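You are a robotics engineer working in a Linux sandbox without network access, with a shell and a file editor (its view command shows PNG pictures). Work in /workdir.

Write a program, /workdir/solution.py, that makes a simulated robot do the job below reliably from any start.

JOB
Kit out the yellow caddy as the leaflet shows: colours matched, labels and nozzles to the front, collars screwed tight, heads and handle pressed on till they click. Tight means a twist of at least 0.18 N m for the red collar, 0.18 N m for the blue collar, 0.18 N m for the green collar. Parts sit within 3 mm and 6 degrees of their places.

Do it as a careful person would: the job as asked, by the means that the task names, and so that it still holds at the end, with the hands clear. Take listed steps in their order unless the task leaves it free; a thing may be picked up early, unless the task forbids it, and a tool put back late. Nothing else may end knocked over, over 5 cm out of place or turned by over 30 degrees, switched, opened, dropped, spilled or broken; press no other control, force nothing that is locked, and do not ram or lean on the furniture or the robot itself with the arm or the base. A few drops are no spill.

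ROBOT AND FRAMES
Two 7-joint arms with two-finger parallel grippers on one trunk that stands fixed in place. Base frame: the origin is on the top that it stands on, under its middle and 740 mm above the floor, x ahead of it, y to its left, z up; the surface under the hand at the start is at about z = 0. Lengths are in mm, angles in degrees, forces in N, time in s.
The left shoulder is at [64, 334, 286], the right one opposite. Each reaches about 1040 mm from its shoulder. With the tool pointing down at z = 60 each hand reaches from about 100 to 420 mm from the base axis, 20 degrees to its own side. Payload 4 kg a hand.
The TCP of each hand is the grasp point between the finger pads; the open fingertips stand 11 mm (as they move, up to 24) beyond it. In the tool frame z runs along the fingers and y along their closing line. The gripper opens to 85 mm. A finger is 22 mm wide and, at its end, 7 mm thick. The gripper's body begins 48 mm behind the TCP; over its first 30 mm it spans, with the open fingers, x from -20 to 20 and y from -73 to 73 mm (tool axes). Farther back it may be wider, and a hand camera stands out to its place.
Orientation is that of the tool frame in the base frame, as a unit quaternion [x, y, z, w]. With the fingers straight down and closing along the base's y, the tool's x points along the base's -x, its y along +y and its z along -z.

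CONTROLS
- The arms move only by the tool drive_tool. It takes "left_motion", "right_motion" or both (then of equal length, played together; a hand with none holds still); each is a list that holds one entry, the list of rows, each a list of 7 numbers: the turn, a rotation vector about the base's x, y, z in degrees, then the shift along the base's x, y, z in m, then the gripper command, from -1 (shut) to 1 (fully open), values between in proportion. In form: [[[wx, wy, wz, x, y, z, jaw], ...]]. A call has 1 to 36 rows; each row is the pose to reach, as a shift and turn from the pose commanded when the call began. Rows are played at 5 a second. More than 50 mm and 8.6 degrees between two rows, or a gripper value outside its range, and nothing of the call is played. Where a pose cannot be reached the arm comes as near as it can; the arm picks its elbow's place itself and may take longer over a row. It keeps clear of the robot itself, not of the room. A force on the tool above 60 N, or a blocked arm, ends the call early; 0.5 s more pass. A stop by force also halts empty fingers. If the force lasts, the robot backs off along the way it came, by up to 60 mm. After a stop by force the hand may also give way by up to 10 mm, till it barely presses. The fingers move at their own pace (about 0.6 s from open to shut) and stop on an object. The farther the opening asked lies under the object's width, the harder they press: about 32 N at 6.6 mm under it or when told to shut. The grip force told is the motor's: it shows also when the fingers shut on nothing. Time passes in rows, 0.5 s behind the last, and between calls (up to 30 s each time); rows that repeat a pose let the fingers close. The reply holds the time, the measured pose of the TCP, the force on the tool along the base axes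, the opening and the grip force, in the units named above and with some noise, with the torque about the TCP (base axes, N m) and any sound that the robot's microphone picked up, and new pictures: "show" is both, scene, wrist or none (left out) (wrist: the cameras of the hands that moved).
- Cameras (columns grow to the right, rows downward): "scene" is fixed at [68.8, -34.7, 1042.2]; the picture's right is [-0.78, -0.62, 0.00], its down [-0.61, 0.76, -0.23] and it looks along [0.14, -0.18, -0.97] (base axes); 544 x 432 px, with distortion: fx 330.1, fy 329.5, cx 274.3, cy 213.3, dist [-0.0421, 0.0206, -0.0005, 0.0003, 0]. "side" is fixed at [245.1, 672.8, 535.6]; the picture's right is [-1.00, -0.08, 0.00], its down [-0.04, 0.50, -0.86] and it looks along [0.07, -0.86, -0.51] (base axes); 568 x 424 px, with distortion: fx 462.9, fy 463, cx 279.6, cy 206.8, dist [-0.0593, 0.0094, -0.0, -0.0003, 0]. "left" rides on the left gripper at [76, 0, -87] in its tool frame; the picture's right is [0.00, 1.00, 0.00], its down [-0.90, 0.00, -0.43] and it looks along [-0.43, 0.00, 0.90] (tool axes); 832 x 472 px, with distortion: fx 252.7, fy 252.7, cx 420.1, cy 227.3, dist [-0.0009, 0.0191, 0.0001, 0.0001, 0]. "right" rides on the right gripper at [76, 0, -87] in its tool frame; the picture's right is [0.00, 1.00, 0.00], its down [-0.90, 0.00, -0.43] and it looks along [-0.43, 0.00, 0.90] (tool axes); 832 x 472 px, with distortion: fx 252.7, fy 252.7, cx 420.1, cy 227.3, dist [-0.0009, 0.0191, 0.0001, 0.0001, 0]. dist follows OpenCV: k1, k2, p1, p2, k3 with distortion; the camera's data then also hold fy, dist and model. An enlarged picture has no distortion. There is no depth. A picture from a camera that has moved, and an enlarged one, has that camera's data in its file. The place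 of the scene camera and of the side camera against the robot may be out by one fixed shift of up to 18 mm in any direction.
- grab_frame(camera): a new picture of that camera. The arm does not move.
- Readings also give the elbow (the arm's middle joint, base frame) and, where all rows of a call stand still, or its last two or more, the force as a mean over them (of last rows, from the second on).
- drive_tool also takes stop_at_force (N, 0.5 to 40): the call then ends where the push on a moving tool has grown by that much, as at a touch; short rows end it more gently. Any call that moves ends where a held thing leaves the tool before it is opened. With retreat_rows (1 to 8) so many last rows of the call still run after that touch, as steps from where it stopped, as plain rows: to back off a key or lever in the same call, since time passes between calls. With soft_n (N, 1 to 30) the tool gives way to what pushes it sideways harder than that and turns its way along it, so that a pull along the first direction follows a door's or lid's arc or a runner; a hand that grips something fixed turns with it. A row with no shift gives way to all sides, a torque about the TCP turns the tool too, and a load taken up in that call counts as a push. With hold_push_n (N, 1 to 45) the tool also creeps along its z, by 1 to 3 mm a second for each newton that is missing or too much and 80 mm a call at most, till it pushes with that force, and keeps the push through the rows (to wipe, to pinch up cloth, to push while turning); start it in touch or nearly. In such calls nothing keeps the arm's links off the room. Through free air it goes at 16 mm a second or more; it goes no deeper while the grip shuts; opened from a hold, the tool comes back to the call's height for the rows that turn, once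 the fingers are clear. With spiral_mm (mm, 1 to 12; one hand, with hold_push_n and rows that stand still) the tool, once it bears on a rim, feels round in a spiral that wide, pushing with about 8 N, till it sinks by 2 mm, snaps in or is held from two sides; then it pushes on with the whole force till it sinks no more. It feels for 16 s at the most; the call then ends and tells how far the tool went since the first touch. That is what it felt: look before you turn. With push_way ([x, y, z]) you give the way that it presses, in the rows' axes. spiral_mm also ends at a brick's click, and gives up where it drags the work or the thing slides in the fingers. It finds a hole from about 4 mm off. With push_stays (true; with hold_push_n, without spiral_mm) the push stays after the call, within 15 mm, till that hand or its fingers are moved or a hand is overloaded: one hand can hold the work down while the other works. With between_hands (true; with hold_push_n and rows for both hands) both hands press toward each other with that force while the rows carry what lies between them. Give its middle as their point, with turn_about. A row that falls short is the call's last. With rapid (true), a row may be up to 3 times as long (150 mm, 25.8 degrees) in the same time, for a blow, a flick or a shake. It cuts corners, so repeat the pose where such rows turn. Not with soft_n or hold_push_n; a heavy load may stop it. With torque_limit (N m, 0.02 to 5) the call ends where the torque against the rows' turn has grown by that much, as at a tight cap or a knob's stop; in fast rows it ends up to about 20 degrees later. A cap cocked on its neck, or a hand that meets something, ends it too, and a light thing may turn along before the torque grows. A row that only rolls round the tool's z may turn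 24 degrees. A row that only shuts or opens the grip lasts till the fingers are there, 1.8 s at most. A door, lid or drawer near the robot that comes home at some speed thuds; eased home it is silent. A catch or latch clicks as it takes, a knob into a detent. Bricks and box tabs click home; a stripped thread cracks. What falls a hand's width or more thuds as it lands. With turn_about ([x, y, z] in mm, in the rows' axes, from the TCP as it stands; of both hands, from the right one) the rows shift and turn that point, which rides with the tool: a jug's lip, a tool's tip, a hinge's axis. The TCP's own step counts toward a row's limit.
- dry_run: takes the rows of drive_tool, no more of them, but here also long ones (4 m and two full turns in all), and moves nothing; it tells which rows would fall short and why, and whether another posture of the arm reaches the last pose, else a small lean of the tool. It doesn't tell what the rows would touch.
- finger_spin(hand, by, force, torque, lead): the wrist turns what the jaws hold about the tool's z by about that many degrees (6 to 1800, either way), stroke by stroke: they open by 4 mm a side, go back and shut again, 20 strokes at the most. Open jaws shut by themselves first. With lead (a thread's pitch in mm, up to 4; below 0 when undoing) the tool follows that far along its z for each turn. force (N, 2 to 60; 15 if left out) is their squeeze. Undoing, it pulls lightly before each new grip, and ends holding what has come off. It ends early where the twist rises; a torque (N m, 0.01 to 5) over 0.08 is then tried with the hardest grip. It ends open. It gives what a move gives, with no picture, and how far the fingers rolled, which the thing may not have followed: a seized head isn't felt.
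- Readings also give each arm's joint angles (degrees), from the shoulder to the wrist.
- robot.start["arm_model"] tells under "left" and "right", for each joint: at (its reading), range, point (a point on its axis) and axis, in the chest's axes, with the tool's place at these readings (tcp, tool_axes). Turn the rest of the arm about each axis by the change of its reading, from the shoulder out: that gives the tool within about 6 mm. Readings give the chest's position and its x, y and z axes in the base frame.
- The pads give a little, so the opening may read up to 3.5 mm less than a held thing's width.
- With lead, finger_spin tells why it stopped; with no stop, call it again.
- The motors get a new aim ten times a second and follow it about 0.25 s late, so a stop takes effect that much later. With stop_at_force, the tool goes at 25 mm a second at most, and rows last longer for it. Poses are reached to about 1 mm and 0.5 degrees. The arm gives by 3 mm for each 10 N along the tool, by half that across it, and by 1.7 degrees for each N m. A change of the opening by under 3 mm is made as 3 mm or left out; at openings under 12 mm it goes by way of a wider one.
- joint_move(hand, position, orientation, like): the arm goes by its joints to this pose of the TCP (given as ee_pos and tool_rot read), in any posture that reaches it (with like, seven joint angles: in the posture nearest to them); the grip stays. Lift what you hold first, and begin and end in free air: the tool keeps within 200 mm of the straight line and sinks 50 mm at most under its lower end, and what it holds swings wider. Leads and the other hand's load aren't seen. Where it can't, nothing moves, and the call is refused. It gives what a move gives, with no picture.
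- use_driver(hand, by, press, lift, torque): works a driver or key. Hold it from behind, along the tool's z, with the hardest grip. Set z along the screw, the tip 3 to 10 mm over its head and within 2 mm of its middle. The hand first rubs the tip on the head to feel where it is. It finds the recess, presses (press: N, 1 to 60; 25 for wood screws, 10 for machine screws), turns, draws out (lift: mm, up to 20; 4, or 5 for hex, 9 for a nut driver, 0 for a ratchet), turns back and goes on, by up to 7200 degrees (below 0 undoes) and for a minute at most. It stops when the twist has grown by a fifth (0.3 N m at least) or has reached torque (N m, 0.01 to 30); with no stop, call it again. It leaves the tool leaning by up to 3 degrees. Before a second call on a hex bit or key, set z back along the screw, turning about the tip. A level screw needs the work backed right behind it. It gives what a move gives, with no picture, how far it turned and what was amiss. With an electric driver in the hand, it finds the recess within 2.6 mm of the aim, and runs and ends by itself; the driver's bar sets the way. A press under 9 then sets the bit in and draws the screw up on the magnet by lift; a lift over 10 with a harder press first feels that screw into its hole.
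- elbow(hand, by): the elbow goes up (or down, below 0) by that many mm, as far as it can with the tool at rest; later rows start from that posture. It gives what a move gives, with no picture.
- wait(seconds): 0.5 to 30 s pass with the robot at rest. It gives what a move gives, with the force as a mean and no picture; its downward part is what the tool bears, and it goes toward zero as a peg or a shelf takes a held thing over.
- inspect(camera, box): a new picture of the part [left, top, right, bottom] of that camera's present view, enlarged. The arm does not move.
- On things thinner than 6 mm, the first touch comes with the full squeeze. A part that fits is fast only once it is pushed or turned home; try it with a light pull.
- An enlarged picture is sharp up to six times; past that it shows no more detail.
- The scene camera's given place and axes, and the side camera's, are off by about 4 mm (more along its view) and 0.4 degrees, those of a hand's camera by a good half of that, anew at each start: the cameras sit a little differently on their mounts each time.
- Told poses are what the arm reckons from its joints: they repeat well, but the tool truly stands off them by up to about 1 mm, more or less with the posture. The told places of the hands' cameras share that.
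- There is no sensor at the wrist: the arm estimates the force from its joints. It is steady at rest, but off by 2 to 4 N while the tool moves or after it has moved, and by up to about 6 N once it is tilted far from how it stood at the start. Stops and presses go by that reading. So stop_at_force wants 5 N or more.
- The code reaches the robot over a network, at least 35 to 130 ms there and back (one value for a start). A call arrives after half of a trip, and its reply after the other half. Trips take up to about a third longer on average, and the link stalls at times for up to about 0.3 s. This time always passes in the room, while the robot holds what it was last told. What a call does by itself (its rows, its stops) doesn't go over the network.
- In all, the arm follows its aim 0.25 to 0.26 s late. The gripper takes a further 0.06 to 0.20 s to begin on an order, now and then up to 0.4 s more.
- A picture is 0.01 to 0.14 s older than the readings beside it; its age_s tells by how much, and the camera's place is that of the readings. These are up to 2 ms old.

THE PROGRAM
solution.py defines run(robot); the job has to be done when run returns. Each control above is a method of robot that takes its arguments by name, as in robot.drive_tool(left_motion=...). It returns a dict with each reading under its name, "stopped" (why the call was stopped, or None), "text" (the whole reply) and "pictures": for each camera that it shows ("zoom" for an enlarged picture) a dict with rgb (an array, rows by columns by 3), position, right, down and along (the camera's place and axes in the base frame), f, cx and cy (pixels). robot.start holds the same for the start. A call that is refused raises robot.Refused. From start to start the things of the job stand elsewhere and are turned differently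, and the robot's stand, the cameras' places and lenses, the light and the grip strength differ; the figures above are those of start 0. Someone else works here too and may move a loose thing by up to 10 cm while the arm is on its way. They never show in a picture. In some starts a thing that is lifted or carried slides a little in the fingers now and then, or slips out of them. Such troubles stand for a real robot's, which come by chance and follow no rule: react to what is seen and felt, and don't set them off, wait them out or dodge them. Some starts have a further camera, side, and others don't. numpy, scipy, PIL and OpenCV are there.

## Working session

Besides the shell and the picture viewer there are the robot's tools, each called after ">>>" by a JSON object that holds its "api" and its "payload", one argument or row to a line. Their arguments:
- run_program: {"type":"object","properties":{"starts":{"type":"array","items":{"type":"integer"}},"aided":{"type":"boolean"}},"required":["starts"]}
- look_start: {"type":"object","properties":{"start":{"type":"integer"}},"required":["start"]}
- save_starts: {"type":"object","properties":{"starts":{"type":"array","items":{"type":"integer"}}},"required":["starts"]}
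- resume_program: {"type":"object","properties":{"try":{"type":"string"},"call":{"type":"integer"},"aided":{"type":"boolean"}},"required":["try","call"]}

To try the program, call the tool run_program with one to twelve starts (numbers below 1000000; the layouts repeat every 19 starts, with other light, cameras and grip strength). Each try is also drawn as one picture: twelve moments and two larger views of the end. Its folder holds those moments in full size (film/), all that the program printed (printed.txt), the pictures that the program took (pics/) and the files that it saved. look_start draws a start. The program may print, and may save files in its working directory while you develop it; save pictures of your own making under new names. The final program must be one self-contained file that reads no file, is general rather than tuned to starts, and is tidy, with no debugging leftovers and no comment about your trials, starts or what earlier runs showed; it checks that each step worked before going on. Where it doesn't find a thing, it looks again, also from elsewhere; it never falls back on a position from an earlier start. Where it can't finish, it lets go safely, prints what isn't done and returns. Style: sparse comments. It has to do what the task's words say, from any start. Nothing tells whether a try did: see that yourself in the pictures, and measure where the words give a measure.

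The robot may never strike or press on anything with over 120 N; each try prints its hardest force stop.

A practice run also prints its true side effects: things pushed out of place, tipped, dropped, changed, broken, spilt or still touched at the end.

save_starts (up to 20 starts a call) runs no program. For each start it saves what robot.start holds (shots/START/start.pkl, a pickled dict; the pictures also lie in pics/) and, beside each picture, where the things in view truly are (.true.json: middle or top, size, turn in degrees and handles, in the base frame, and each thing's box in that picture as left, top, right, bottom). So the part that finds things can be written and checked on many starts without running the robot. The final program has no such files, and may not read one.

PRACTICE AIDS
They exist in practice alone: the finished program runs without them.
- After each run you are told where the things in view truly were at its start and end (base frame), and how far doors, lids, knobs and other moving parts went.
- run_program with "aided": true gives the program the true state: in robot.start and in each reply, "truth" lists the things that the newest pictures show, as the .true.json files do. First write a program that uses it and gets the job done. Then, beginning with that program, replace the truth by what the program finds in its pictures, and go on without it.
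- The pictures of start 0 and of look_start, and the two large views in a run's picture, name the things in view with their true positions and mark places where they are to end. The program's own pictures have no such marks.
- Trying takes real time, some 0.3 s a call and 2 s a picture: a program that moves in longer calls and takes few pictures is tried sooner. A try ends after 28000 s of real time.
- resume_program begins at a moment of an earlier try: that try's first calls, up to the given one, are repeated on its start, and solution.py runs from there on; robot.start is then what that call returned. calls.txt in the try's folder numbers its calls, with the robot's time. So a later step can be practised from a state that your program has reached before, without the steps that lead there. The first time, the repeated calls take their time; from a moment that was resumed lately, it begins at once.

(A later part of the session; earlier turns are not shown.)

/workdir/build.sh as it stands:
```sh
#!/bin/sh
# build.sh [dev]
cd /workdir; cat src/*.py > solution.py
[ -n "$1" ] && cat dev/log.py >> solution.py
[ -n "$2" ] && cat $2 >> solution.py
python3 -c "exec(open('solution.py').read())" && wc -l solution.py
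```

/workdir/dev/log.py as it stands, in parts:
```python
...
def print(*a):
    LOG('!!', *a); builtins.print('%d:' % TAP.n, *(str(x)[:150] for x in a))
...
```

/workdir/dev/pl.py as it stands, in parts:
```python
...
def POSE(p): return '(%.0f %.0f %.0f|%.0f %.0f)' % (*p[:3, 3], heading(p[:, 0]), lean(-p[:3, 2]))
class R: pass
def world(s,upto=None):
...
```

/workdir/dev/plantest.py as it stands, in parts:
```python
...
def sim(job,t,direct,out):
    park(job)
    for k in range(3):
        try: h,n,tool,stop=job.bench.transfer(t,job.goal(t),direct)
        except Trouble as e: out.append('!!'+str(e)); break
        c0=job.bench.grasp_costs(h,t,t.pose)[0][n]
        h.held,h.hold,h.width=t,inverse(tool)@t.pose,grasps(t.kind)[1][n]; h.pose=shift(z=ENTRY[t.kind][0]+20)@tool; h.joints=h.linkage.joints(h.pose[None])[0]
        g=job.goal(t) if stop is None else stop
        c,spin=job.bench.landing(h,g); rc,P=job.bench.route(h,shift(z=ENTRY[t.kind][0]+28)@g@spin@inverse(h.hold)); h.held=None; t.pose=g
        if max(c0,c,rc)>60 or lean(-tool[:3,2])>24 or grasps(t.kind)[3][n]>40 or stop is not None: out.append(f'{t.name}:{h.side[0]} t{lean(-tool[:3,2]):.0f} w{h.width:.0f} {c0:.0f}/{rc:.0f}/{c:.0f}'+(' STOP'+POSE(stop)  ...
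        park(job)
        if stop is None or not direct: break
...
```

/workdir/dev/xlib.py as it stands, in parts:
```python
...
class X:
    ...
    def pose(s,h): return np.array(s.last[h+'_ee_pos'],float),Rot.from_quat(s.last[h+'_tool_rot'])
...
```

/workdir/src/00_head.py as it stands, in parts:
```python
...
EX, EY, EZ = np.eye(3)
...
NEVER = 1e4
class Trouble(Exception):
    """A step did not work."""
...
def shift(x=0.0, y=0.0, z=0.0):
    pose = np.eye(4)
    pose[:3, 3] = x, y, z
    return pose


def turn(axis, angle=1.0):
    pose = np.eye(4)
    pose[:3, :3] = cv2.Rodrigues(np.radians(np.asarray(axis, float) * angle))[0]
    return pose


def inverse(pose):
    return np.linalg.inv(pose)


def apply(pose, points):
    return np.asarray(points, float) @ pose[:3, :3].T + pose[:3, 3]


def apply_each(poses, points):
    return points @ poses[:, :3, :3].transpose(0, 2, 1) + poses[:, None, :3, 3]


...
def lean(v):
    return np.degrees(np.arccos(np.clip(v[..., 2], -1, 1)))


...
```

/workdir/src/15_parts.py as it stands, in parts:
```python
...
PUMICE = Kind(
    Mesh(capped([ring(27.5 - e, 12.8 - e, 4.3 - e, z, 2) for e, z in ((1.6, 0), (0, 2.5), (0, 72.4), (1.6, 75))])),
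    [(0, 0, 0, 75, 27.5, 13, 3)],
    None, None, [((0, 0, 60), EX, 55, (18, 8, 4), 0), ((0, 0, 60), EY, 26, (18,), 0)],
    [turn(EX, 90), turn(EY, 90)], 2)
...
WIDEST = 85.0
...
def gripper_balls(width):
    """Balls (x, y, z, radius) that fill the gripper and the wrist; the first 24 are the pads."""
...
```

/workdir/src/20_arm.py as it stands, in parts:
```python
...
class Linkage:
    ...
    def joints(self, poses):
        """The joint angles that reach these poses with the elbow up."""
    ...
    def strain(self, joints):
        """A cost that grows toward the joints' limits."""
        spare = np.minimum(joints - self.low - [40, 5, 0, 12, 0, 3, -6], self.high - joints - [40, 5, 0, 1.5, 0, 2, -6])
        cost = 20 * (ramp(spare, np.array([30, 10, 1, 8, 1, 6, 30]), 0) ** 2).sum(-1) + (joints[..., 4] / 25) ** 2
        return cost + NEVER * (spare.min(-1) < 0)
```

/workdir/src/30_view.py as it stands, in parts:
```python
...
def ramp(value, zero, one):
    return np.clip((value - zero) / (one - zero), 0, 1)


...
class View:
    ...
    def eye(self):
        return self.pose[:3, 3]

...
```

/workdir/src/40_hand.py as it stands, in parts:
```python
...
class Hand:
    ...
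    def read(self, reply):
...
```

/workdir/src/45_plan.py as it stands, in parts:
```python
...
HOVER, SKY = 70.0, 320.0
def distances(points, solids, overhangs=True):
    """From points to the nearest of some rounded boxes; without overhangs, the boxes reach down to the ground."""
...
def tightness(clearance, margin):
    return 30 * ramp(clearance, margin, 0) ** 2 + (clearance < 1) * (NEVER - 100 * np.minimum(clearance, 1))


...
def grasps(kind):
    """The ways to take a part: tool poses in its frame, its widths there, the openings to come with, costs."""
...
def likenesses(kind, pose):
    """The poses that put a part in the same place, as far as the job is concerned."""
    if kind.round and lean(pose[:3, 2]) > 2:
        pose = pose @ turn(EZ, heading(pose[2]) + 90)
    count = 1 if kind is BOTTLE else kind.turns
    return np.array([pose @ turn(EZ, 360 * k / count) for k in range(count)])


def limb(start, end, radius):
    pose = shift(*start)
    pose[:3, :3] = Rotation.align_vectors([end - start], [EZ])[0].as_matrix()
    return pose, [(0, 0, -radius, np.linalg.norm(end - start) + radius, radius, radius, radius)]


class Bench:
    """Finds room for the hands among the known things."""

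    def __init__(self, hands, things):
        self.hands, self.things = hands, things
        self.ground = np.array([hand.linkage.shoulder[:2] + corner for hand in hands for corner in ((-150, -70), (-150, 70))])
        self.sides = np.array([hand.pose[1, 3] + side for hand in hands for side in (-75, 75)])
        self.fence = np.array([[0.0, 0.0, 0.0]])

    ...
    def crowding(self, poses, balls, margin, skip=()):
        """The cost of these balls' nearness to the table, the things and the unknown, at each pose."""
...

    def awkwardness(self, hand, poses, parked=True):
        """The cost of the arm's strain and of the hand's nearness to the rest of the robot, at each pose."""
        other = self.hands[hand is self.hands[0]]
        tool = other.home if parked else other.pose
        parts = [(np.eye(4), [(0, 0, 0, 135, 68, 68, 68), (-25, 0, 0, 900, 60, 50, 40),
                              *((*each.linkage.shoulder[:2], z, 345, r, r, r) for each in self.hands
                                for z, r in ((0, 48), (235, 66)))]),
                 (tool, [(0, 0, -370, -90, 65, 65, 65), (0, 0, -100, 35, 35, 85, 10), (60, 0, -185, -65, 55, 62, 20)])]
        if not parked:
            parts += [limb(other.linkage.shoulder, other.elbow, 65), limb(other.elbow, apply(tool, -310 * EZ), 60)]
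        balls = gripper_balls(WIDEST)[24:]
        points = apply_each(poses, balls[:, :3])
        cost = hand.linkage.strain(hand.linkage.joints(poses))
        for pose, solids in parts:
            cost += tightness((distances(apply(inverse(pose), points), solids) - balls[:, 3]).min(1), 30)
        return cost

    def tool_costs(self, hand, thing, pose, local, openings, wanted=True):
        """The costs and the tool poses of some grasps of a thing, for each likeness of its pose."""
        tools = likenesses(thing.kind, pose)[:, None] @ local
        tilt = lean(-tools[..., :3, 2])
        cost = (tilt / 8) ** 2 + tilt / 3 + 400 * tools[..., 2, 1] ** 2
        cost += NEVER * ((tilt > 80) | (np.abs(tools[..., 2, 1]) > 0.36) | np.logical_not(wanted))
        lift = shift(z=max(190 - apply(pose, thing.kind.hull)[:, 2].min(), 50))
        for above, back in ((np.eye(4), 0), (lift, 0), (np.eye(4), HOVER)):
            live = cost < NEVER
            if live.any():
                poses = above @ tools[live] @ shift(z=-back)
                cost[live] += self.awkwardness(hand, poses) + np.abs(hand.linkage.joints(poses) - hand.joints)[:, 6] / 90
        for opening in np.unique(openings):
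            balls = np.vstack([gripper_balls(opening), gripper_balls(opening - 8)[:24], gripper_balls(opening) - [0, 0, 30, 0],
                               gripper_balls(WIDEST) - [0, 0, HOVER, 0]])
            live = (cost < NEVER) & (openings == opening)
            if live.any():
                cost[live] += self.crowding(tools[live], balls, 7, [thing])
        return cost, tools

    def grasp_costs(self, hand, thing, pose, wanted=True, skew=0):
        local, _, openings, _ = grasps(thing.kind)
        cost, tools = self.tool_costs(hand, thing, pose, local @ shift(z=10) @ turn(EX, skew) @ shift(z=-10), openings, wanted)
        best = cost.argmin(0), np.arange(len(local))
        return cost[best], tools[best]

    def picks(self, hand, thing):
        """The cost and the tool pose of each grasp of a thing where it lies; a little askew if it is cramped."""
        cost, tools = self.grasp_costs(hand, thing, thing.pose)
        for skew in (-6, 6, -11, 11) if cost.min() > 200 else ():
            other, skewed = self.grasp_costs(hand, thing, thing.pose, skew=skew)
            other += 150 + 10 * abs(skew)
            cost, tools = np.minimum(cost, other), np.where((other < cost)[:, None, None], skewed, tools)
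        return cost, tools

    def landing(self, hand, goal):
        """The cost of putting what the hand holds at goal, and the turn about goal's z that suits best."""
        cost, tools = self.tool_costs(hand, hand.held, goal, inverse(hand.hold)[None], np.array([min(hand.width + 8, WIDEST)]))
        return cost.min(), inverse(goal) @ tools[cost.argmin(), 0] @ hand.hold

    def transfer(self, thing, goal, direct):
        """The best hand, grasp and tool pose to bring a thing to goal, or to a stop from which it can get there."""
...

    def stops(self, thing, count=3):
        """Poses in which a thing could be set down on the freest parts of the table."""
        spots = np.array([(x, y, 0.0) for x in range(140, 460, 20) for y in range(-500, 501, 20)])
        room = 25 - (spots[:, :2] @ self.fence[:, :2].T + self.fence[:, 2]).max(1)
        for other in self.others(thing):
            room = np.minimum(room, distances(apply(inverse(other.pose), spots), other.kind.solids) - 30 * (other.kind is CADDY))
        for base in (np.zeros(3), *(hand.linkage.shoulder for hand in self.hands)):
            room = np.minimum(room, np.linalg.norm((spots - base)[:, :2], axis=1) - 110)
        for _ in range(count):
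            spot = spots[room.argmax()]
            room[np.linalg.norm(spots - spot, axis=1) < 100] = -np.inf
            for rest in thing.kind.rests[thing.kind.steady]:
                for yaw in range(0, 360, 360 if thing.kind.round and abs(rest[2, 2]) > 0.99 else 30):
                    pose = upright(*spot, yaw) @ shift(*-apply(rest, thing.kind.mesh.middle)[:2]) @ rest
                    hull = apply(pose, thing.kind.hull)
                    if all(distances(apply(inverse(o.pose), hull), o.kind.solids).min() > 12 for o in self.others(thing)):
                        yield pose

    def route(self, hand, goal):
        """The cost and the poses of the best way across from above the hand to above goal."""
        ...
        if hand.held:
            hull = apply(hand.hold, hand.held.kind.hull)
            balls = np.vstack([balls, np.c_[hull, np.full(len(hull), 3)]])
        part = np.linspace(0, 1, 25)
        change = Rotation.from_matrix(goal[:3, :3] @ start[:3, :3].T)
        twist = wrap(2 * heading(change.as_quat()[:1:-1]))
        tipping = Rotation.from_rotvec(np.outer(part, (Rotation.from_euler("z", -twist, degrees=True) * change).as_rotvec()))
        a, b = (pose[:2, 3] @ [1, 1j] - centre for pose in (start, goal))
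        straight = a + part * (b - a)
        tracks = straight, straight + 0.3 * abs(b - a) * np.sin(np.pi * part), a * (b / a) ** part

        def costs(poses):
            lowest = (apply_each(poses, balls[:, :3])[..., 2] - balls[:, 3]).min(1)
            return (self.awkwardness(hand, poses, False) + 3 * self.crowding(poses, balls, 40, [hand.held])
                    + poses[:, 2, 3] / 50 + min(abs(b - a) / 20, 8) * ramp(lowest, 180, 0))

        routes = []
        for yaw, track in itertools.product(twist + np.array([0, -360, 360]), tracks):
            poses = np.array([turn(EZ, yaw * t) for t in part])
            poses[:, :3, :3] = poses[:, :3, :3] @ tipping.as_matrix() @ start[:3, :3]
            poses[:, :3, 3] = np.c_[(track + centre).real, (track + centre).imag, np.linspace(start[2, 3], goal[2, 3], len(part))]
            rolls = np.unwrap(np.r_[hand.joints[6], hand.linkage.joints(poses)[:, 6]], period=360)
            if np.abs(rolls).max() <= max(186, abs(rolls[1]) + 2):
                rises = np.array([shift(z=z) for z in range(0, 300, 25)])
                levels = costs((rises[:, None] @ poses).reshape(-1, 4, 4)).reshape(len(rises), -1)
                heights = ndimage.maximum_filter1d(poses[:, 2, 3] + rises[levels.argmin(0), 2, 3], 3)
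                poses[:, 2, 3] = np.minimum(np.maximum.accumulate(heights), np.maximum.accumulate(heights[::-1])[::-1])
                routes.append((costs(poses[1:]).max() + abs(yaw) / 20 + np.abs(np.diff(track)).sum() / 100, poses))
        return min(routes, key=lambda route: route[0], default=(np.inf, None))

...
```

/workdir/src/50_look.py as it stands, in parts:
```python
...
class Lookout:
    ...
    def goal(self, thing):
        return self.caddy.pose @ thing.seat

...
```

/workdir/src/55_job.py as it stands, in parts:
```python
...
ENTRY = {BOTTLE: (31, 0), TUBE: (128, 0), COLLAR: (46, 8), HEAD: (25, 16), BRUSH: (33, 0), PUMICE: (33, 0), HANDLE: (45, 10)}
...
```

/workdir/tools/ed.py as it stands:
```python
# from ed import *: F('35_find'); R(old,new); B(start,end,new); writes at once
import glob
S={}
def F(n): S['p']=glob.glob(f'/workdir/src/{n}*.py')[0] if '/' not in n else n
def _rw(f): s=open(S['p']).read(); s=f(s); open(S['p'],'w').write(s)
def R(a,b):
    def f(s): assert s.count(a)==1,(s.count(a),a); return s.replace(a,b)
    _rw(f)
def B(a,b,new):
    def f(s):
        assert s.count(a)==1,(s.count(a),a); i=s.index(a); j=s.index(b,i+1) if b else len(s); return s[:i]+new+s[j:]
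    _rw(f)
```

```bash
cd /workdir && export OMP_NUM_THREADS=1 OPENBLAS_NUM_THREADS=1 && PYTHONPATH=tools python3 - <<'E'
from ed import *
F('45')
R("""                              *((*each.linkage.shoulder[:2], z, 345, r, r, r) for each in self.hands
                                for z, r in ((0, 48), (235, 66)))]),""","""                              *((*each.linkage.shoulder[:2], 0, 335, 48, 48, 48) for each in self.hands),
                              (*other.linkage.shoulder[:2], 235, 340, 64, 64, 64)]),""")
E
cat > dev/pcase.py <<'E'
exec(open('/workdir/dev/pl.py').read())
def case(s,n,done=(),step=3):
    job,t=world(s,n)
    for p in job.parts:
        if p.name in done: p.pose=job.goal(p)
    h,k,tool,stop=job.bench.transfer(t,job.goal(t),True)
    print([(x.side,job.bench.grasp_costs(x,t,t.pose)[0].min().round(),job.bench.grasp_costs(x,t,job.goal(t))[0].min().round()) for x in job.hands])
    h.held,h.hold,h.width=t,inverse(grasps(t.kind)[0][k]),grasps(t.kind)[1][k]; h.pose=shift(z=ENTRY[t.kind][0]+20)@tool; h.joints=h.linkage.joints(h.pose[None])[0]
    g=job.goal(t) if stop is None else stop
    c,spin=job.bench.landing(h,g); G=shift(z=ENTRY[t.kind][0]+28)@g@spin@inverse(h.hold); rc,P=job.bench.route(h,G)
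    print(s,n,h.side,POSE(h.pose),POSE(G),rc,h.joints,h.linkage.joints(G[None])[0])
    if P is not None and step:
        J=h.linkage.joints(P); st=h.linkage.strain(J); a=job.bench.awkwardness(h,P,False)-st
        cr=job.bench.crowding(P,gripper_balls(h.width),40,[t])
        for i in range(0,25,step): print('  ',POSE(P[i]),J[i].round(),'%.0f %.0f %.0f'%(st[i],a[i],cr[i]))
def why(job,h,t,pose,n=6):
    local,w,op,base=grasps(t.kind); tools=(likenesses(t.kind,pose)[:,None]@local); idx=np.tile(np.arange(len(local)),len(tools)); tools=tools.reshape(-1,4,4)
    ok=(lean(-tools[:,:3,2])<60)&(np.abs(tools[:,2,1])<.36); tools,idx=tools[ok],idx[ok]
    lift=shift(z=max(190-apply(pose,t.kind.hull)[:,2].min(),50))
    st=[h.linkage.strain(h.linkage.joints(p)) for p in (tools,lift@tools,tools@shift(z=-HOVER))]
    aw=[job.bench.awkwardness(h,p)-s for p,s in zip((tools,lift@tools,tools@shift(z=-HOVER)),st)]
    cr=np.array([job.bench.crowding(p[None],gripper_balls(op[i]),7,[t])[0] for p,i in zip(tools,idx)])
    tot=sum(st)+sum(aw)+cr
    for i in np.argsort(tot)[:n]: print(h.side,POSE(tools[i]),w[idx[i]],op[idx[i]],'strain',[round(s[i]) for s in st],'near',[round(s[i]) for s in aw],'crowd',round(cr[i]))
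E
cat > /tmp/t2.py <<'E'
exec(open('/workdir/dev/pcase.py').read())
case(2,'green collar',step=6); case(5,'handle',step=6); case(14,'blue collar',step=0)
job,t=world(5,'pumice block')
for h in job.hands: why(job,h,t,job.goal(t))
E
python3 /tmp/t2.py
```

```text
[('left', np.float64(1.0), np.float64(2.0)), ('right', np.float64(21.0), np.float64(0.0))]
2 green collar left (223 -272 99|-64 0) (290 -179 235|19 0) 10079.205755788269 [ 74.84  53.24   0.    60.92  -0.    65.84 -10.83] [ 65.74  37.14   0.    66.9    0.    75.96 -84.73]
   (223 -272 205|-64 0) [ 75.  48.   0.  51.  -0.  81. -11.] 0 0 0
   (264 -249 205|-43 0) [ 71.  47.   0.  55.  -0.  79. -27.] 0 11 0
   (290 -226 212|-23 0) [ 67.  44.   0.  58.   0.  78. -45.] 0 26 11
   (297 -203 407|-2 0) [ 66.  45.   0.  19.   0. 115. -64.] 10023 16 0
   (290 -179 260|19 0) [ 66.  36.   0.  64.   0.  80. -85.] 0 0 0
[('left', np.float64(9.0), np.float64(0.0)), ('right', np.float64(2.0), np.float64(0.0))]
5 handle right (450 -149 304|96 0) (194 173 316|90 0) 10033.708253008019 [24.9  17.24 -0.   86.48 -0.01 76.28 71.11] [75.07 29.54 -0.   65.34  0.   85.11 14.93]
   (450 -149 404|96 0) [25. 16. -0. 70. -0. 94. 71.] 0 0 0
   (386 -68 432|94 0) [39. 15. -0. 66. -0. 99. 56.] 0 0 0
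   (322 12 460|93 0) [ 53.  18.  -0.  57.  -0. 105.  40.] 0 0 0
   (258 92 465|92 0) [ 65.  24.  -0.  47.  -0. 109.  27.] 0 0 0
   (194 173 440|90 0) [ 75.  32.  -0.  37.   0. 110.  15.] 1 0 0
[('left', np.float64(57.0), np.float64(0.0)), ('right', np.float64(10014.0), np.float64(0.0))]
14 blue collar left (160 -332 101|-1 15) (271 22 237|30 15) 34.57047753770396 [ 74.79  64.65   0.    37.39 -14.52  82.49 -71.32] [ 43.72  15.7    0.   103.74 -15.82  65.7  -66.54]
left (194 260 77|-90 45) 26 34 strain [1, 0, 0] near [0, 0, 0] crowd 9953
left (194 260 77|-90 45) 26 34 strain [1, 0, 0] near [0, 0, 0] crowd 9953
left (194 260 77|90 45) 26 34 strain [14, 3, 9] near [0, 0, 0] crowd 9950
left (194 260 77|90 45) 26 34 strain [14, 3, 9] near [0, 0, 0] crowd 9950
left (194 260 77|-90 45) 26 42 strain [1, 0, 0] near [0, 0, 0] crowd 10162
left (194 260 77|-90 45) 26 42 strain [1, 0, 0] near [0, 0, 0] crowd 10162
right (194 260 77|90 45) 26 34 strain [2, 7, 2] near [0, 0, 0] crowd 9950
right (194 260 77|90 45) 26 34 strain [2, 7, 2] near [0, 0, 0] crowd 9950
right (194 260 77|-90 45) 26 34 strain [6, 7, 5] near [0, 0, 0] crowd 9953
right (194 260 77|-90 45) 26 34 strain [6, 7, 5] near [0, 0, 0] crowd 9953
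right (194 260 77|90 45) 26 42 strain [2, 7, 2] near [0, 0, 0] crowd 10159
right (194 260 77|90 45) 26 42 strain [2, 7, 2] near [0, 0, 0] crowd 10159
```

```bash
cd /workdir && export OMP_NUM_THREADS=1 OPENBLAS_NUM_THREADS=1 && sed -i 's/def why(job,h,t,pose,n=6):/def why(job,h,t,pose,n=6,mx=60):/; s/(lean(-tools\[:,:3,2\])<60)/(lean(-tools[:,:3,2])<mx)/' dev/pcase.py && cat > /tmp/t2.py <<'E'
exec(open('/workdir/dev/pcase.py').read())
job,t=world(5,'pumice block')
for h in job.hands: why(job,h,t,job.goal(t),7,20)
job,t=world(9,'pumice block')
for h in job.hands[1:]: why(job,h,t,job.goal(t),4,20); why(job,h,t,job.goal(t),3,5)
print(np.unique(np.c_[grasps(PUMICE)[1],grasps(PUMICE)[0][:,2,3]][lean(-grasps(PUMICE)[0][:,:3,2])<1].round(),axis=0))
E
python3 /tmp/t2.py
```

```text
left (194 265 88|180 0) 55 63 strain [10020, 0, 10020] near [9, 1, 9] crowd 10830
left (194 265 88|180 0) 55 71 strain [10020, 0, 10020] near [9, 1, 9] crowd 10830
left (194 265 88|180 0) 55 71 strain [10020, 0, 10020] near [9, 1, 9] crowd 10830
left (194 265 88|180 0) 55 63 strain [10020, 0, 10020] near [9, 1, 9] crowd 10830
left (194 265 84|180 0) 55 71 strain [10020, 0, 10020] near [9, 2, 9] crowd 10830
left (194 265 84|180 0) 55 63 strain [10020, 0, 10020] near [9, 2, 9] crowd 10830
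left (194 265 84|180 0) 55 71 strain [10020, 0, 10020] near [9, 2, 9] crowd 10830
right (196 265 88|180 8) 55 63 strain [0, 0, 0] near [3, 1, 8] crowd 22149
right (196 265 88|180 8) 55 71 strain [0, 0, 0] near [3, 1, 8] crowd 22149
right (196 265 88|180 8) 55 63 strain [0, 0, 0] near [3, 1, 8] crowd 22149
right (196 265 88|180 8) 55 71 strain [0, 0, 0] near [3, 1, 8] crowd 22149
right (192 265 88|-0 8) 55 71 strain [0, 0, 0] near [9, 5, 19] crowd 23012
right (192 265 88|-0 8) 55 63 strain [0, 0, 0] near [9, 5, 19] crowd 23012
right (192 265 88|0 8) 55 63 strain [0, 0, 0] near [9, 5, 19] crowd 23012
right (349 28 88|0 8) 55 71 strain [0, 0, 0] near [0, 0, 0] crowd 0
right (349 28 88|0 8) 55 63 strain [0, 0, 0] near [0, 0, 0] crowd 0
right (349 28 88|0 8) 55 63 strain [0, 0, 0] near [0, 0, 0] crowd 0
right (349 28 88|0 8) 55 71 strain [0, 0, 0] near [0, 0, 0] crowd 0
right (347 28 88|0 0) 55 63 strain [0, 0, 0] near [0, 0, 0] crowd 10830
right (347 28 88|0 0) 55 71 strain [0, 0, 0] near [0, 0, 0] crowd 10830
right (347 28 88|0 0) 55 71 strain [0, 0, 0] near [0, 0, 0] crowd 10830
[[26. 66.]
 [55. 62.]
 [55. 72.]
 [55. 76.]]
```

```bash
cd /workdir && export OMP_NUM_THREADS=1 OPENBLAS_NUM_THREADS=1 && PYTHONPATH=tools python3 - <<'E'
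from ed import *
F('45')
B("def limb(","class Bench",'''def leeway(kind):
    """How a part may lie off its seat when it is let go, with costs: a loose fit slides in by itself."""
    loose = [(shift(z=rise + 20) @ turn(EX, tilt) @ shift(z=-20), 60 + 2 * rise) for rise in (3, 12) for tilt in (-3.5, 3.5)]
    return [(np.eye(4), 0), *(loose if kind is PUMICE else ())]


''')
B("    def awkwardness(","    def tool_costs",'''    def awkwardness(self, hand, poses):
        """The cost of the arm's strain and of the hand's nearness to the trunk and the parked arm, at each pose."""
        other = self.hands[hand is self.hands[0]]
        parts = [(np.eye(4), [(0, 0, 0, 135, 68, 68, 68), (-25, 0, 0, 900, 60, 50, 40),
                              *((*each.linkage.shoulder[:2], 0, 335, 48, 48, 48) for each in self.hands),
                              (*other.linkage.shoulder[:2], 235, 770, 64, 64, 64)]),
                 (other.home, [(0, 0, -370, -90, 60, 60, 60), (0, 0, -100, 30, 30, 80, 10), (60, 0, -185, -65, 50, 58, 20),
                               (-170, 0, -400, -230, 170, 60, 20)])]
        balls = gripper_balls(WIDEST)[24:]
        points = apply_each(poses, balls[:, :3])
        cost = hand.linkage.strain(hand.linkage.joints(poses))
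        for pose, solids in parts:
            cost += tightness((distances(apply(inverse(pose), points), solids) - balls[:, 3]).min(1), 30)
        return cost + 10 * ramp(np.abs(poses[:, 1, 3] - hand.linkage.shoulder[1]), 450, 700)

''')
B("    def landing(","    def stops(",'''    def puts(self, hand, thing, goal):
        return np.min([self.grasp_costs(hand, thing, goal @ off)[0] + extra for off, extra in leeway(thing.kind)], axis=0)

    def landing(self, hand, goal):
        """The cost of putting what the hand holds at goal, and the pose against goal that suits best."""
        options = []
        for off, extra in leeway(hand.held.kind):
            cost, tools = self.tool_costs(hand, hand.held, goal @ off, inverse(hand.hold)[None], np.minimum([hand.width + 8], WIDEST))
            options.append((cost.min() + extra, inverse(goal) @ tools[cost.argmin(), 0] @ hand.hold))
        return min(options, key=lambda option: option[0])

    def carriage(self, thing, goal, hand, number, tool):
        """The cost of the way to goal with a thing in one of its grasps."""
        trial = copy.copy(self)
        trial.hands = [copy.copy(each) for each in self.hands]
        hand, (local, width, _, _) = trial.hands[self.hands.index(hand)], (column[number] for column in grasps(thing.kind))
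        hand.held, hand.hold, hand.width, hand.pose = thing, inverse(local), width, shift(z=60) @ tool
        hand.joints = hand.linkage.joints(hand.pose[None])[0]
        return trial.route(hand, shift(z=60) @ goal @ trial.landing(hand, goal)[1] @ local)[0]

    def transfer(self, thing, goal, direct):
        """The best hand, grasp and tool pose to bring a thing to goal, or to a stop from which it can get there."""
        base = grasps(thing.kind)[3]
        picks = {hand: self.picks(hand, thing) for hand in self.hands}
        ends = {hand: self.puts(hand, thing, goal) for hand in self.hands}

        def best(puts, extra, stop):
            costs = {hand: base + picks[hand][0] + puts[hand] + extra for hand in self.hands}
            return [(cost.min(), hand, cost.argmin(), picks[hand][1][cost.argmin()], stop) for hand, cost in costs.items()]

        def carried(plans):
            return [(cost + self.carriage(thing, goal if stop is None else stop, *grasp), *grasp, stop)
                    for cost, *grasp, stop in sorted(plans, key=lambda plan: plan[0])[:4] if cost < NEVER]

        plans = carried(best(ends, 0 if direct else NEVER, None))
        if all(plan[0] > 500 for plan in plans):
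            detours = []
            for stop in self.stops(thing):
                costs = {hand: self.grasp_costs(hand, thing, stop, np.minimum(picks[hand][0], ends[hand]) < NEVER)[0]
                         for hand in self.hands}
                detours += best(costs, 50 + min((base + costs[hand] + ends[hand]).min() for hand in self.hands), stop)
            plans += carried(detours)
        cost, *plan = min(plans, key=lambda plan: plan[0], default=[NEVER])
        if cost >= NEVER:
            raise Trouble(f"there is no room to take the {thing.name}")
        return plan

''')
R("""            cost, tools = np.minimum(cost, other), np.where((other < cost)[:, None, None], skewed, tools)
""","""            cost, tools = np.minimum(cost, other), np.where((other < cost)[:, None, None], skewed, tools)
        for user, tool in thing.tried:
            unlike = np.abs(tools - tool)[:, :3].max(1)
            cost += (user is hand) * (unlike[:, 3] < 40) * (30 + 60 * (unlike[:, :3].max(1) < 0.15))
""")
B("        straight = a + part","        return min(routes",'''        straight = a + part * (b - a)
        tracks = straight, straight + 0.3 * abs(b - a) * np.sin(np.pi * part), a * (b / a) ** part
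        rises = np.array([shift(z=z) for z in range(0, 300, 20)])
        jumps = ((rises[:, None, 2, 3] - rises[:, 2, 3]) / 20) ** 4
        routes = []
        for yaw, track in itertools.product(twist + np.array([0, -360, 360]), tracks):
            poses = np.array([turn(EZ, yaw * t) for t in part])
            poses[:, :3, :3] = poses[:, :3, :3] @ tipping.as_matrix() @ start[:3, :3]
            poses[:, :3, 3] = np.c_[(track + centre).real, (track + centre).imag, np.linspace(start[2, 3], goal[2, 3], len(part))]
            rolls = np.unwrap(np.r_[hand.joints[6], hand.linkage.joints(poses)[:, 6]], period=360)
            if np.abs(rolls).max() <= max(186, abs(rolls[1]) + 2):
                grid = (rises @ poses[:, None]).reshape(-1, 4, 4)
                lowest = (apply_each(grid, balls[:, :3])[..., 2] - balls[:, 3]).min(1)
                costs = (self.awkwardness(hand, grid) + 3 * self.crowding(grid, balls, 40, [hand.held])
                         + grid[:, 2, 3] / 50 + min(abs(b - a) / 20, 8) * ramp(lowest, 180, 0))
                chosen = cheapest_path(costs.reshape(len(part), -1), jumps) + len(rises) * np.arange(len(part))
                routes.append((costs[chosen[1:]].max() + abs(yaw) / 20 + np.abs(np.diff(track)).sum() / 100, grid[chosen]))
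''')
R("class Bench:",'''def cheapest_path(costs, jumps):
    """One column for each row of costs, where going from one column to the next costs as in jumps."""
    totals = list(itertools.accumulate(costs, lambda total, row: row + (total + jumps).min(1)))
    path = [totals.pop().argmin()]
    while totals:
        path.insert(0, (totals.pop() + jumps[path[0]]).argmin())
    return np.array(path)


class Bench:''')
F('/workdir/dev/plantest.py')
R("c0=job.bench.grasp_costs(h,t,t.pose)[0][n]","c0=job.bench.picks(h,t)[0][n]")
R("t,inverse(tool)@t.pose,","t,inverse(grasps(t.kind)[0][n]),")
F('/workdir/dev/pcase.py')
R("awkwardness(h,P,False)","awkwardness(h,P)")
E
grep -n "elbow" src/*.py; seq 0 18 | xargs -P2 -n1 python3 dev/plantest.py
```

```text
src/20_arm.py:23:        """The joint angles that reach these poses with the elbow up."""
src/40_hand.py:21:        self.width, self.joints, self.elbow, self.force = (
src/40_hand.py:22:            np.array(reply[f"{self.side}_{name}"], float) for name in ("width", "joint angles", "elbow", "force"))
1 39s pumice block:l t30 w55 75/23/27
0 43s green collar:l t10 w36 331/44/15; red collar:r t23 w36 55/14/24; blue head:r t30 w73 53/12/38; green head:r t13 w73 311/20/7 STOP(125 123 12|30 90); green head:r t45 w73 66/15/53; brush:l t30 w18 34/13/24
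2 39s 
3 36s red collar:l t15 w36 72/30/18; blue collar:r t38 w36 194/67/46; green head:r t11 w24 62/31/23
5 42s pumice block:r t23 w26 63/20/125
4 46s pumice block:l t45 w26 49/11/52 STOP(420 400 0|-60 180)
6 46s 
7 52s pumice block:l t45 w26 49/9/50 STOP(300 340 0|120 180)
8 42s 
9 40s 
10 38s 
11 44s 
12 40s red bottle:l t30 w54 87/81/25
13 39s blue collar:l t8 w36 62/17/12
14 41s blue collar:l t15 w36 83/31/18
15 40s blue head:r t12 w73 18/26/48 STOP(346 245 12|120 90); blue head:l t60 w73 113/20/31; pumice block:l t0 w55 15/20/97
16 47s red collar:l t23 w36 123/26/29; red head:r t7 w73 36/23/12 STOP(129 170 12|0 90); red head:r t52 w73 90/14/45
17 44s 
18 39s 
```

```bash
cd /workdir && PYTHONPATH=tools python3 - <<'E'
from ed import *
F('40')
B("        self.width, self.joints, self.elbow","        if self.held and self.width",'''        self.width, self.joints = float(reply[f"{self.side}_width"]), np.array(reply[f"{self.side}_joint angles"])
''')
E
grep -n "\.force\|\.elbow\|centred" src/*.py dev/log.py; ./build.sh dev && python3 -c "import solution" && sed -n 40,100p dev/log.py; cat tools/lg.sh
```

```text
1699 solution.py
    T = [x for x in TAP.truth if WORD.get(t.kind, '?') in x['name'] and (t.colour not in COLOURS or x['name'].startswith(t.colour))]
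    out = 'at %s yaw %.0f lean %.1f' % (c, heading(t.pose[:, 0]), lean(t.pose[:3, 2]))
    if not T: return out
    x = min(T, key=lambda x: np.linalg.norm(c - x['centre']))
    return out + ' ERR %s %.1f (tilt %s)' % (c - x['centre'], wrap(heading(t.pose[:, 0]) - x['yaw'], 360 / (1 if t.kind is BOTTLE else t.kind.turns)) * (not t.kind.round), x['tilt'])
def POSE(p): return '(%.0f %.0f %.0f|%.0f %.0f)' % (*p[:3, 3], heading(p[:, 0]), lean(-p[:3, 2]))
LAST = [0]
_support = support
def support(*a, **k):
    LAST.append(_support(*a, **k)); return LAST[-1]
def trace(cls, name, say):
    old = getattr(cls, name)
    def new(self, *a, **k):
        n = len(LAST); t0 = time.process_time(); h = a[0].hold if name == 'check_hold' else None
        DEPTH[0] += 1
        try: r = old(self, *a, **k)
        finally: DEPTH[0] -= 1
        dt = time.process_time() - t0
        LOG(name, say(self, r, *a), *(['sup %.2f' % max(LAST[n:])] if LAST[n:] and name not in ('take', 'install', 'survey') else []),
            *([difference(np.eye(4), shift(z=-10) @ a[0].hold @ inverse(h) @ shift(z=10))] if h is not None else []), *(['cpu %.0f' % dt] if dt > 3 else []))
        return r
    setattr(cls, name, new)
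for n in ('spot', 'confirm', 'inspect'): trace(Job, n, lambda s, r, t, *a: f'{t.name} {r} {ERR(t)}')
trace(Job, 'check_hold', lambda s, r, h, *a: f'{h.held.name} {ERR(h.held)}')
trace(Job, 'glance', lambda s, r, *a: r)
trace(Job, 'survey', lambda s, r: ' '.join(str(difference(np.eye(4), h.mount).round(2).tolist()) for h in s.hands) + str([t.name for t in s.labelled]))
trace(Job, 'take', lambda s, r, t: f'{t.name} w {r[0].width} q {r[0].joints}')
trace(Job, 'install', lambda s, r, t: f'======== {t.name} done={t.done}')
trace(Bench, 'transfer', lambda s, r, t, *a: f'{t.name} {r[0].side} {POSE(r[2])} w {grasps(t.kind)[1][r[1]]}/{grasps(t.kind)[2][r[1]]} c {grasps(t.kind)[3][r[1]]:.0f}' + (' stop ' + POSE(r[3]) if r[3] is not None else ''))
trace(Bench, 'route', lambda s, r, h, g: f'{h.side} {POSE(g)} cost {r[0]:.0f} z {r[1][[0,-1],2,3] if r[1] is not None else 0} q3 {h.joints[2]:.0f}')
trace(Hand, 'swing', lambda s, r, g: f'{s.side} {POSE(g)}')
_run = run
def run(robot, save=True, out='log.txt'):
    global LOGF, TAP
    LOGF = open(out, 'w'); TAP = Tap(robot, save)
    try: _run(TAP)
    except Exception:
        LOG(traceback.format_exc()); raise
    LOG('end cpu', time.process_time())
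#!/bin/sh
# lg.sh run from to [grep -v pattern]
grep -v -E "${4:-route|glance False|confirm caddy True|swing}" /workdir/runs/$1/log.txt | sed 's/  */ /g; s/stopped in row//; s/drive_tool//; s/\[ /[/g; s/(tilt 0) //; s/stop_at_force/feel/' | awk -v a=$2 -v b=$3 '$1>=a && $1<=b' | cut -d' ' -f2,4- | cut -c1-200
```

```bash
cd /workdir && sed -i "s/trace(Job, 'take', lambda s, r, t: /trace(Job, 'take', lambda s, r, t, *a: /" dev/log.py
./build.sh dev; python3 -m pyflakes solution.py 2>&1 | head
```

```text
1699 solution.py
python3.13: No module named pyflakes
```

>>> {"api": "run_program", "payload": {
  "starts": [0,5,15,3],
  "aided": true
}}

```text
start 0: the program ran to its end; ended at 1180 s after 585 calls; force stops 0; side effects: none; picture: runs/014_start0/film.png
truly, at the start (base frame, mm): cleaning caddy middle [288.0, -56.0, 29.0], turned -88.0 degrees; red-banded sprayer bottle middle [264.0, 165.0, 70.0], turned 107.0 degrees; dip tube middle [287.0, -316.0, 88.0], turned -59.0 degrees; blue-banded sprayer bottle middle [442.0, -36.0, 70.0], turned 81.0 degrees; dip tube middle [319.0, -371.0, 88.0], turned -59.0 degrees; green-banded sprayer bottle middle [128.0, 49.0, 70.0], turned 128.0 degrees; dip tube middle [352.0, -426.0, 88.0], turned -59.0 degrees; scrubbing brush middle [118.0, 258.0, 59.0], turned 175.0 degrees; pumice block middle [342.0, 180.0, 38.0], turned 169.0 degrees; red collar middle [192.0, -446.0, 19.0], turned -59.0 degrees; red trigger head middle [287.0, -464.0, 46.0], turned -59.0 degrees; blue collar middle [225.0, -501.0, 19.0], turned -59.0 degrees; blue trigger head middle [222.0, -354.0, 46.0], turned -59.0 degrees; green collar middle [159.0, -391.0, 19.0], turned -59.0 degrees; green trigger head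 middle [233.0, -398.0, 20.0], turned -104.0 degrees; caddy handle middle [389.0, -364.0, 125.0], turned -59.0 degrees
truly, at the end (base frame, mm): cleaning caddy middle [288.0, -56.0, 29.0], turned -88.0 degrees; red-banded sprayer bottle middle [247.0, 34.0, 82.0], turned -88.0 degrees; dip tube middle [248.0, 35.0, 103.0], turned 31.0 degrees; blue-banded sprayer bottle middle [251.0, -58.0, 82.0], turned -87.0 degrees; dip tube middle [251.0, -57.0, 103.0], turned -84.0 degrees; green-banded sprayer bottle middle [253.0, -149.0, 82.0], turned -88.0 degrees; dip tube middle [253.0, -150.0, 103.0], turned 9.0 degrees; scrubbing brush middle [118.0, 258.0, 59.0], turned 175.0 degrees; pumice block middle [342.0, 180.0, 38.0], turned 169.0 degrees; red collar middle [247.0, 34.0, 147.0], turned 44.0 degrees; red trigger head middle [237.0, 34.0, 171.0], turned -88.0 degrees; blue collar middle [251.0, -58.0, 146.0], turned 127.0 degrees; blue trigger head middle [241.0, -57.0, 169.0], turned -88.0 degrees; green collar middle [253.0, -149.0, 146.0], turned -145.0 degrees; green trigger head middle [132.0, 119.0, 12.0], turned 92.0 degrees; caddy handle middle [389.0, -365.0, 125.0], turned -59.0 degrees
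126: Setback: the red dip tube lies badly in the fingers
126: Setback: there is no way to carry the red dip tube
144: Setback: the blue dip tube lies badly in the fingers
144: Setback: there is no way to carry the blue dip tube
248: Setback: the right hand fell short (stopped in row 11 (right hand): the arm was blocked (upper arm on something outside); the commanded pose is now th
372: Setback: the blue head does not go in
410: Setback: there is no room to take the green head
566: Setback: the caddy is nowhere to be seen
574: Setback: the right hand fell short (None)
575: Setback: the right hand fell short (None)
576: Setback: the right hand fell short (None)
577: Setback: the right hand fell short (None)
578: Setback: the right hand fell short (None)
579: Setback: the right hand fell short (None)
580: Setback: the right hand fell short (None)
581: Setback: the right hand fell short (None)
582: Setback: the right hand fell short (None)
583: Setback: the right hand fell short (None)
585: Setback: the right hand fell short (None)
585: Not done: green head, brush, pumice block, handle

start 5: the program ran to its end; ended at 348 s after 160 calls; force stops 0; side effects: none; picture: runs/014_start5/film.png
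truly, at the start (base frame, mm): cleaning caddy middle [236.0, 173.0, 29.0], turned 90.0 degrees; red-banded sprayer bottle middle [412.0, 503.0, 70.0], turned 39.0 degrees; dip tube middle [377.0, -63.0, 88.0], turned -84.0 degrees; blue-banded sprayer bottle middle [33.0, 175.0, 70.0], turned -33.0 degrees; dip tube middle [384.0, -126.0, 88.0], turned -84.0 degrees; green-banded sprayer bottle middle [389.0, 297.0, 70.0], turned 158.0 degrees; dip tube middle [391.0, -190.0, 88.0], turned -84.0 degrees; scrubbing brush middle [290.0, 455.0, 59.0], turned 170.0 degrees; pumice block middle [223.0, 417.0, 38.0], turned -105.0 degrees; red collar middle [237.0, -143.0, 19.0], turned -84.0 degrees; red trigger head middle [316.0, -198.0, 46.0], turned -84.0 degrees; blue collar middle [244.0, -207.0, 19.0], turned -84.0 degrees; blue trigger head middle [302.0, -71.0, 46.0], turned -84.0 degrees; green collar middle [226.0, -61.0, 19.0], turned 176.0 degrees; green trigger head middle [309.0, -135.0, 46.0], turned -84.0 degrees; caddy handle middle [450.0, -149.0, 125.0], turned -84.0 degrees
truly, at the end (base frame, mm): cleaning caddy middle [236.0, 173.0, 29.0], turned 90.0 degrees; red-banded sprayer bottle middle [273.0, 82.0, 82.0], turned 90.0 degrees; dip tube middle [377.0, -63.0, 88.0], turned -84.0 degrees; blue-banded sprayer bottle middle [33.0, 175.0, 70.0], turned -33.0 degrees; dip tube middle [384.0, -126.0, 88.0], turned -84.0 degrees; green-banded sprayer bottle middle [275.0, 266.0, 82.0], turned 89.0 degrees; dip tube middle [391.0, -190.0, 88.0], turned -84.0 degrees; scrubbing brush middle [290.0, 455.0, 59.0], turned 170.0 degrees; pumice block middle [223.0, 417.0, 38.0], turned -105.0 degrees; red collar middle [237.0, -143.0, 19.0], turned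 -84.0 degrees; red trigger head middle [316.0, -198.0, 46.0], turned -84.0 degrees; blue collar middle [244.0, -207.0, 19.0], turned -84.0 degrees; blue trigger head middle [302.0, -71.0, 46.0], turned -84.0 degrees; green collar middle [226.0, -61.0, 19.0], turned 176.0 degrees; green trigger head middle [309.0, -135.0, 46.0], turned -84.0 degrees; caddy handle middle [450.0, -149.0, 125.0], turned -84.0 degrees
70: Setback: the right hand fell short (None)
102: Setback: the right hand fell short (None)
113: Setback: the right hand fell short (None)
124: Setback: the right hand fell short (None)
135: Setback: the right hand fell short (None)
146: Setback: the right hand fell short (None)
157: Setback: the right hand fell short (None)
160: Not done: blue bottle, red dip tube, blue dip tube, green dip tube, red collar, blue collar, green collar, red head, blue head, green head, brush, pum

start 15: the program ran to its end; ended at 749 s after 349 calls; force stops 0; side effects: none; picture: runs/014_start15/film.png
truly, at the start (base frame, mm): cleaning caddy middle [292.0, -52.0, 29.0], turned -91.0 degrees; red-banded sprayer bottle middle [422.0, -13.0, 70.0], turned -110.0 degrees; dip tube middle [389.0, -304.0, 88.0], turned -93.0 degrees; blue-banded sprayer bottle middle [425.0, 309.0, 70.0], turned 12.0 degrees; dip tube middle [385.0, -368.0, 88.0], turned -93.0 degrees; green-banded sprayer bottle middle [421.0, 176.0, 70.0], turned -155.0 degrees; dip tube middle [381.0, -432.0, 88.0], turned -93.0 degrees; scrubbing brush middle [205.0, 254.0, 59.0], turned 97.0 degrees; pumice block middle [133.0, -97.0, 38.0], turned -120.0 degrees; red collar middle [219.0, -360.0, 19.0], turned 20.0 degrees; red trigger head middle [306.0, -427.0, 46.0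], turned -93.0 degrees; blue collar middle [233.0, -423.0, 19.0], turned -93.0 degrees; blue trigger head middle [311.0, -271.0, 21.0], turned 87.0 degrees; green collar middle [241.0, -295.0, 19.0], turned -93.0 degrees; green trigger head middle [309.0, -363.0, 46.0], turned -93.0 degrees; caddy handle middle [446.0, -402.0, 125.0], turned -93.0 degrees
truly, at the end (base frame, mm): cleaning caddy middle [291.0, -52.0, 29.0], turned -91.0 degrees; red-banded sprayer bottle middle [256.0, 41.0, 82.0], turned -91.0 degrees; dip tube middle [256.0, 42.0, 103.0], turned -35.0 degrees; blue-banded sprayer bottle middle [254.0, -52.0, 82.0], turned -92.0 degrees; dip tube middle [254.0, -53.0, 103.0], turned -27.0 degrees; green-banded sprayer bottle middle [252.0, -143.0, 82.0], turned -92.0 degrees; dip tube middle [253.0, -143.0, 103.0], turned -36.0 degrees; scrubbing brush middle [205.0, 254.0, 59.0], turned 97.0 degrees; pumice block middle [133.0, -97.0, 38.0], turned -120.0 degrees; red collar middle [256.0, 41.0, 146.0], turned 65.0 degrees; red trigger head middle [246.0, 42.0, 169.0], turned -91.0 degrees; blue collar middle [254.0, -52.0, 146.0], turned 35.0 degrees; blue trigger head middle [360.0, 240.0, 12.0], turned 53.0 degrees; green collar middle [252.0, -143.0, 146.0], turned -33.0 degrees; green trigger head middle [242.0, -142.0, 169.0], turned -92.0 degrees; caddy handle middle [446.0, -402.0, 125.0], turned -93.0 degrees
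335: Setback: the right hand fell short (None)
336: Setback: the right hand fell short (None)
337: Setback: the right hand fell short (None)
338: Setback: the right hand fell short (None)
339: Setback: the right hand fell short (None)
340: Setback: the right hand fell short (None)
341: Setback: the right hand fell short (None)
342: Setback: the right hand fell short (None)
343: Setback: the right hand fell short (None)
344: Setback: the right hand fell short (None)
345: Setback: the right hand fell short (None)
346: Setback: the right hand fell short (None)
347: Setback: the right hand fell short (None)
349: Setback: the right hand fell short (None)
349: Not done: blue head, brush, pumice block, handle

start 3: the program ran to its end; ended at 844 s after 360 calls; force stops 0; side effects: none; picture: runs/014_start3/film.png
truly, at the start (base frame, mm): cleaning caddy middle [317.0, -81.0, 29.0], turned -88.0 degrees; red-banded sprayer bottle middle [394.0, 154.0, 70.0], turned 65.0 degrees; dip tube middle [332.0, -299.0, 88.0], turned -94.0 degrees; blue-banded sprayer bottle middle [156.0, 260.0, 70.0], turned 56.0 degrees; dip tube middle [327.0, -362.0, 88.0], turned -94.0 degrees; green-banded sprayer bottle middle [457.0, 18.0, 70.0], turned -56.0 degrees; dip tube middle [322.0, -426.0, 88.0], turned -94.0 degrees; scrubbing brush middle [443.0, 241.0, 59.0], turned 144.0 degrees; pumice block middle [292.0, 160.0, 38.0], turned 125.0 degrees; red collar middle [159.0, -352.0, 19.0], turned -128.0 degrees; red trigger head middle [247.0, -421.0, 46.0], turned -94.0 degrees; blue collar middle [175.0, -416.0, 19.0], turned -94.0 degrees; blue trigger head middle [256.0, -293.0, 46.0], turned -94.0 degrees; green collar middle [184.0, -288.0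, 19.0], turned -94.0 degrees; green trigger head middle [252.0, -357.0, 46.0], turned -94.0 degrees; caddy handle middle [388.0, -397.0, 125.0], turned -94.0 degrees
truly, at the end (base frame, mm): cleaning caddy middle [317.0, -81.0, 29.0], turned -88.0 degrees; red-banded sprayer bottle middle [277.0, 10.0, 82.0], turned -89.0 degrees; dip tube middle [278.0, 10.0, 103.0], turned -37.0 degrees; blue-banded sprayer bottle middle [280.0, -82.0, 82.0], turned -90.0 degrees; dip tube middle [197.0, 285.0, 11.0], turned 61.0 degrees; green-banded sprayer bottle middle [151.0, 31.0, 27.0], turned 79.0 degrees; dip tube middle [280.0, -83.0, 103.0], turned -11.0 degrees; scrubbing brush middle [443.0, 241.0, 59.0], turned 144.0 degrees; pumice block middle [292.0, 160.0, 38.0], turned 125.0 degrees; red collar middle [277.0, 10.0, 146.0], turned 180.0 degrees; red trigger head middle [247.0, -421.0, 46.0], turned -94.0 degrees; blue collar middle [280.0, -82.0, 146.0], turned 6.0 degrees; blue trigger head middle [256.0, -293.0, 46.0], turned -94.0 degrees; green collar middle [247.0, 256.0, 17.0], turned -119.0 degrees; green trigger head middle [252.0, -357.0, 46.0], turned -94.0 degrees; caddy handle middle [388.0, -397.0, 125.0], turned -94.0 degrees
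138: Setback: the green dip tube lies badly in the fingers
138: Setback: there is no way to carry the green dip tube
197: Setback: the green dip tube does not go in
265: Setback: the green collar does not go in
356: Setback: there is no room to take the green collar
357: Setback: there is no room to take the green collar
357: Setback: there is no room to take the green collar
357: Setback: there is no room to take the green collar
357: Setback: there is no room to take the green collar
357: Setback: there is no room to take the green collar
360: Not done: green collar, red head, blue head, green head, brush, pumice block, handle
```

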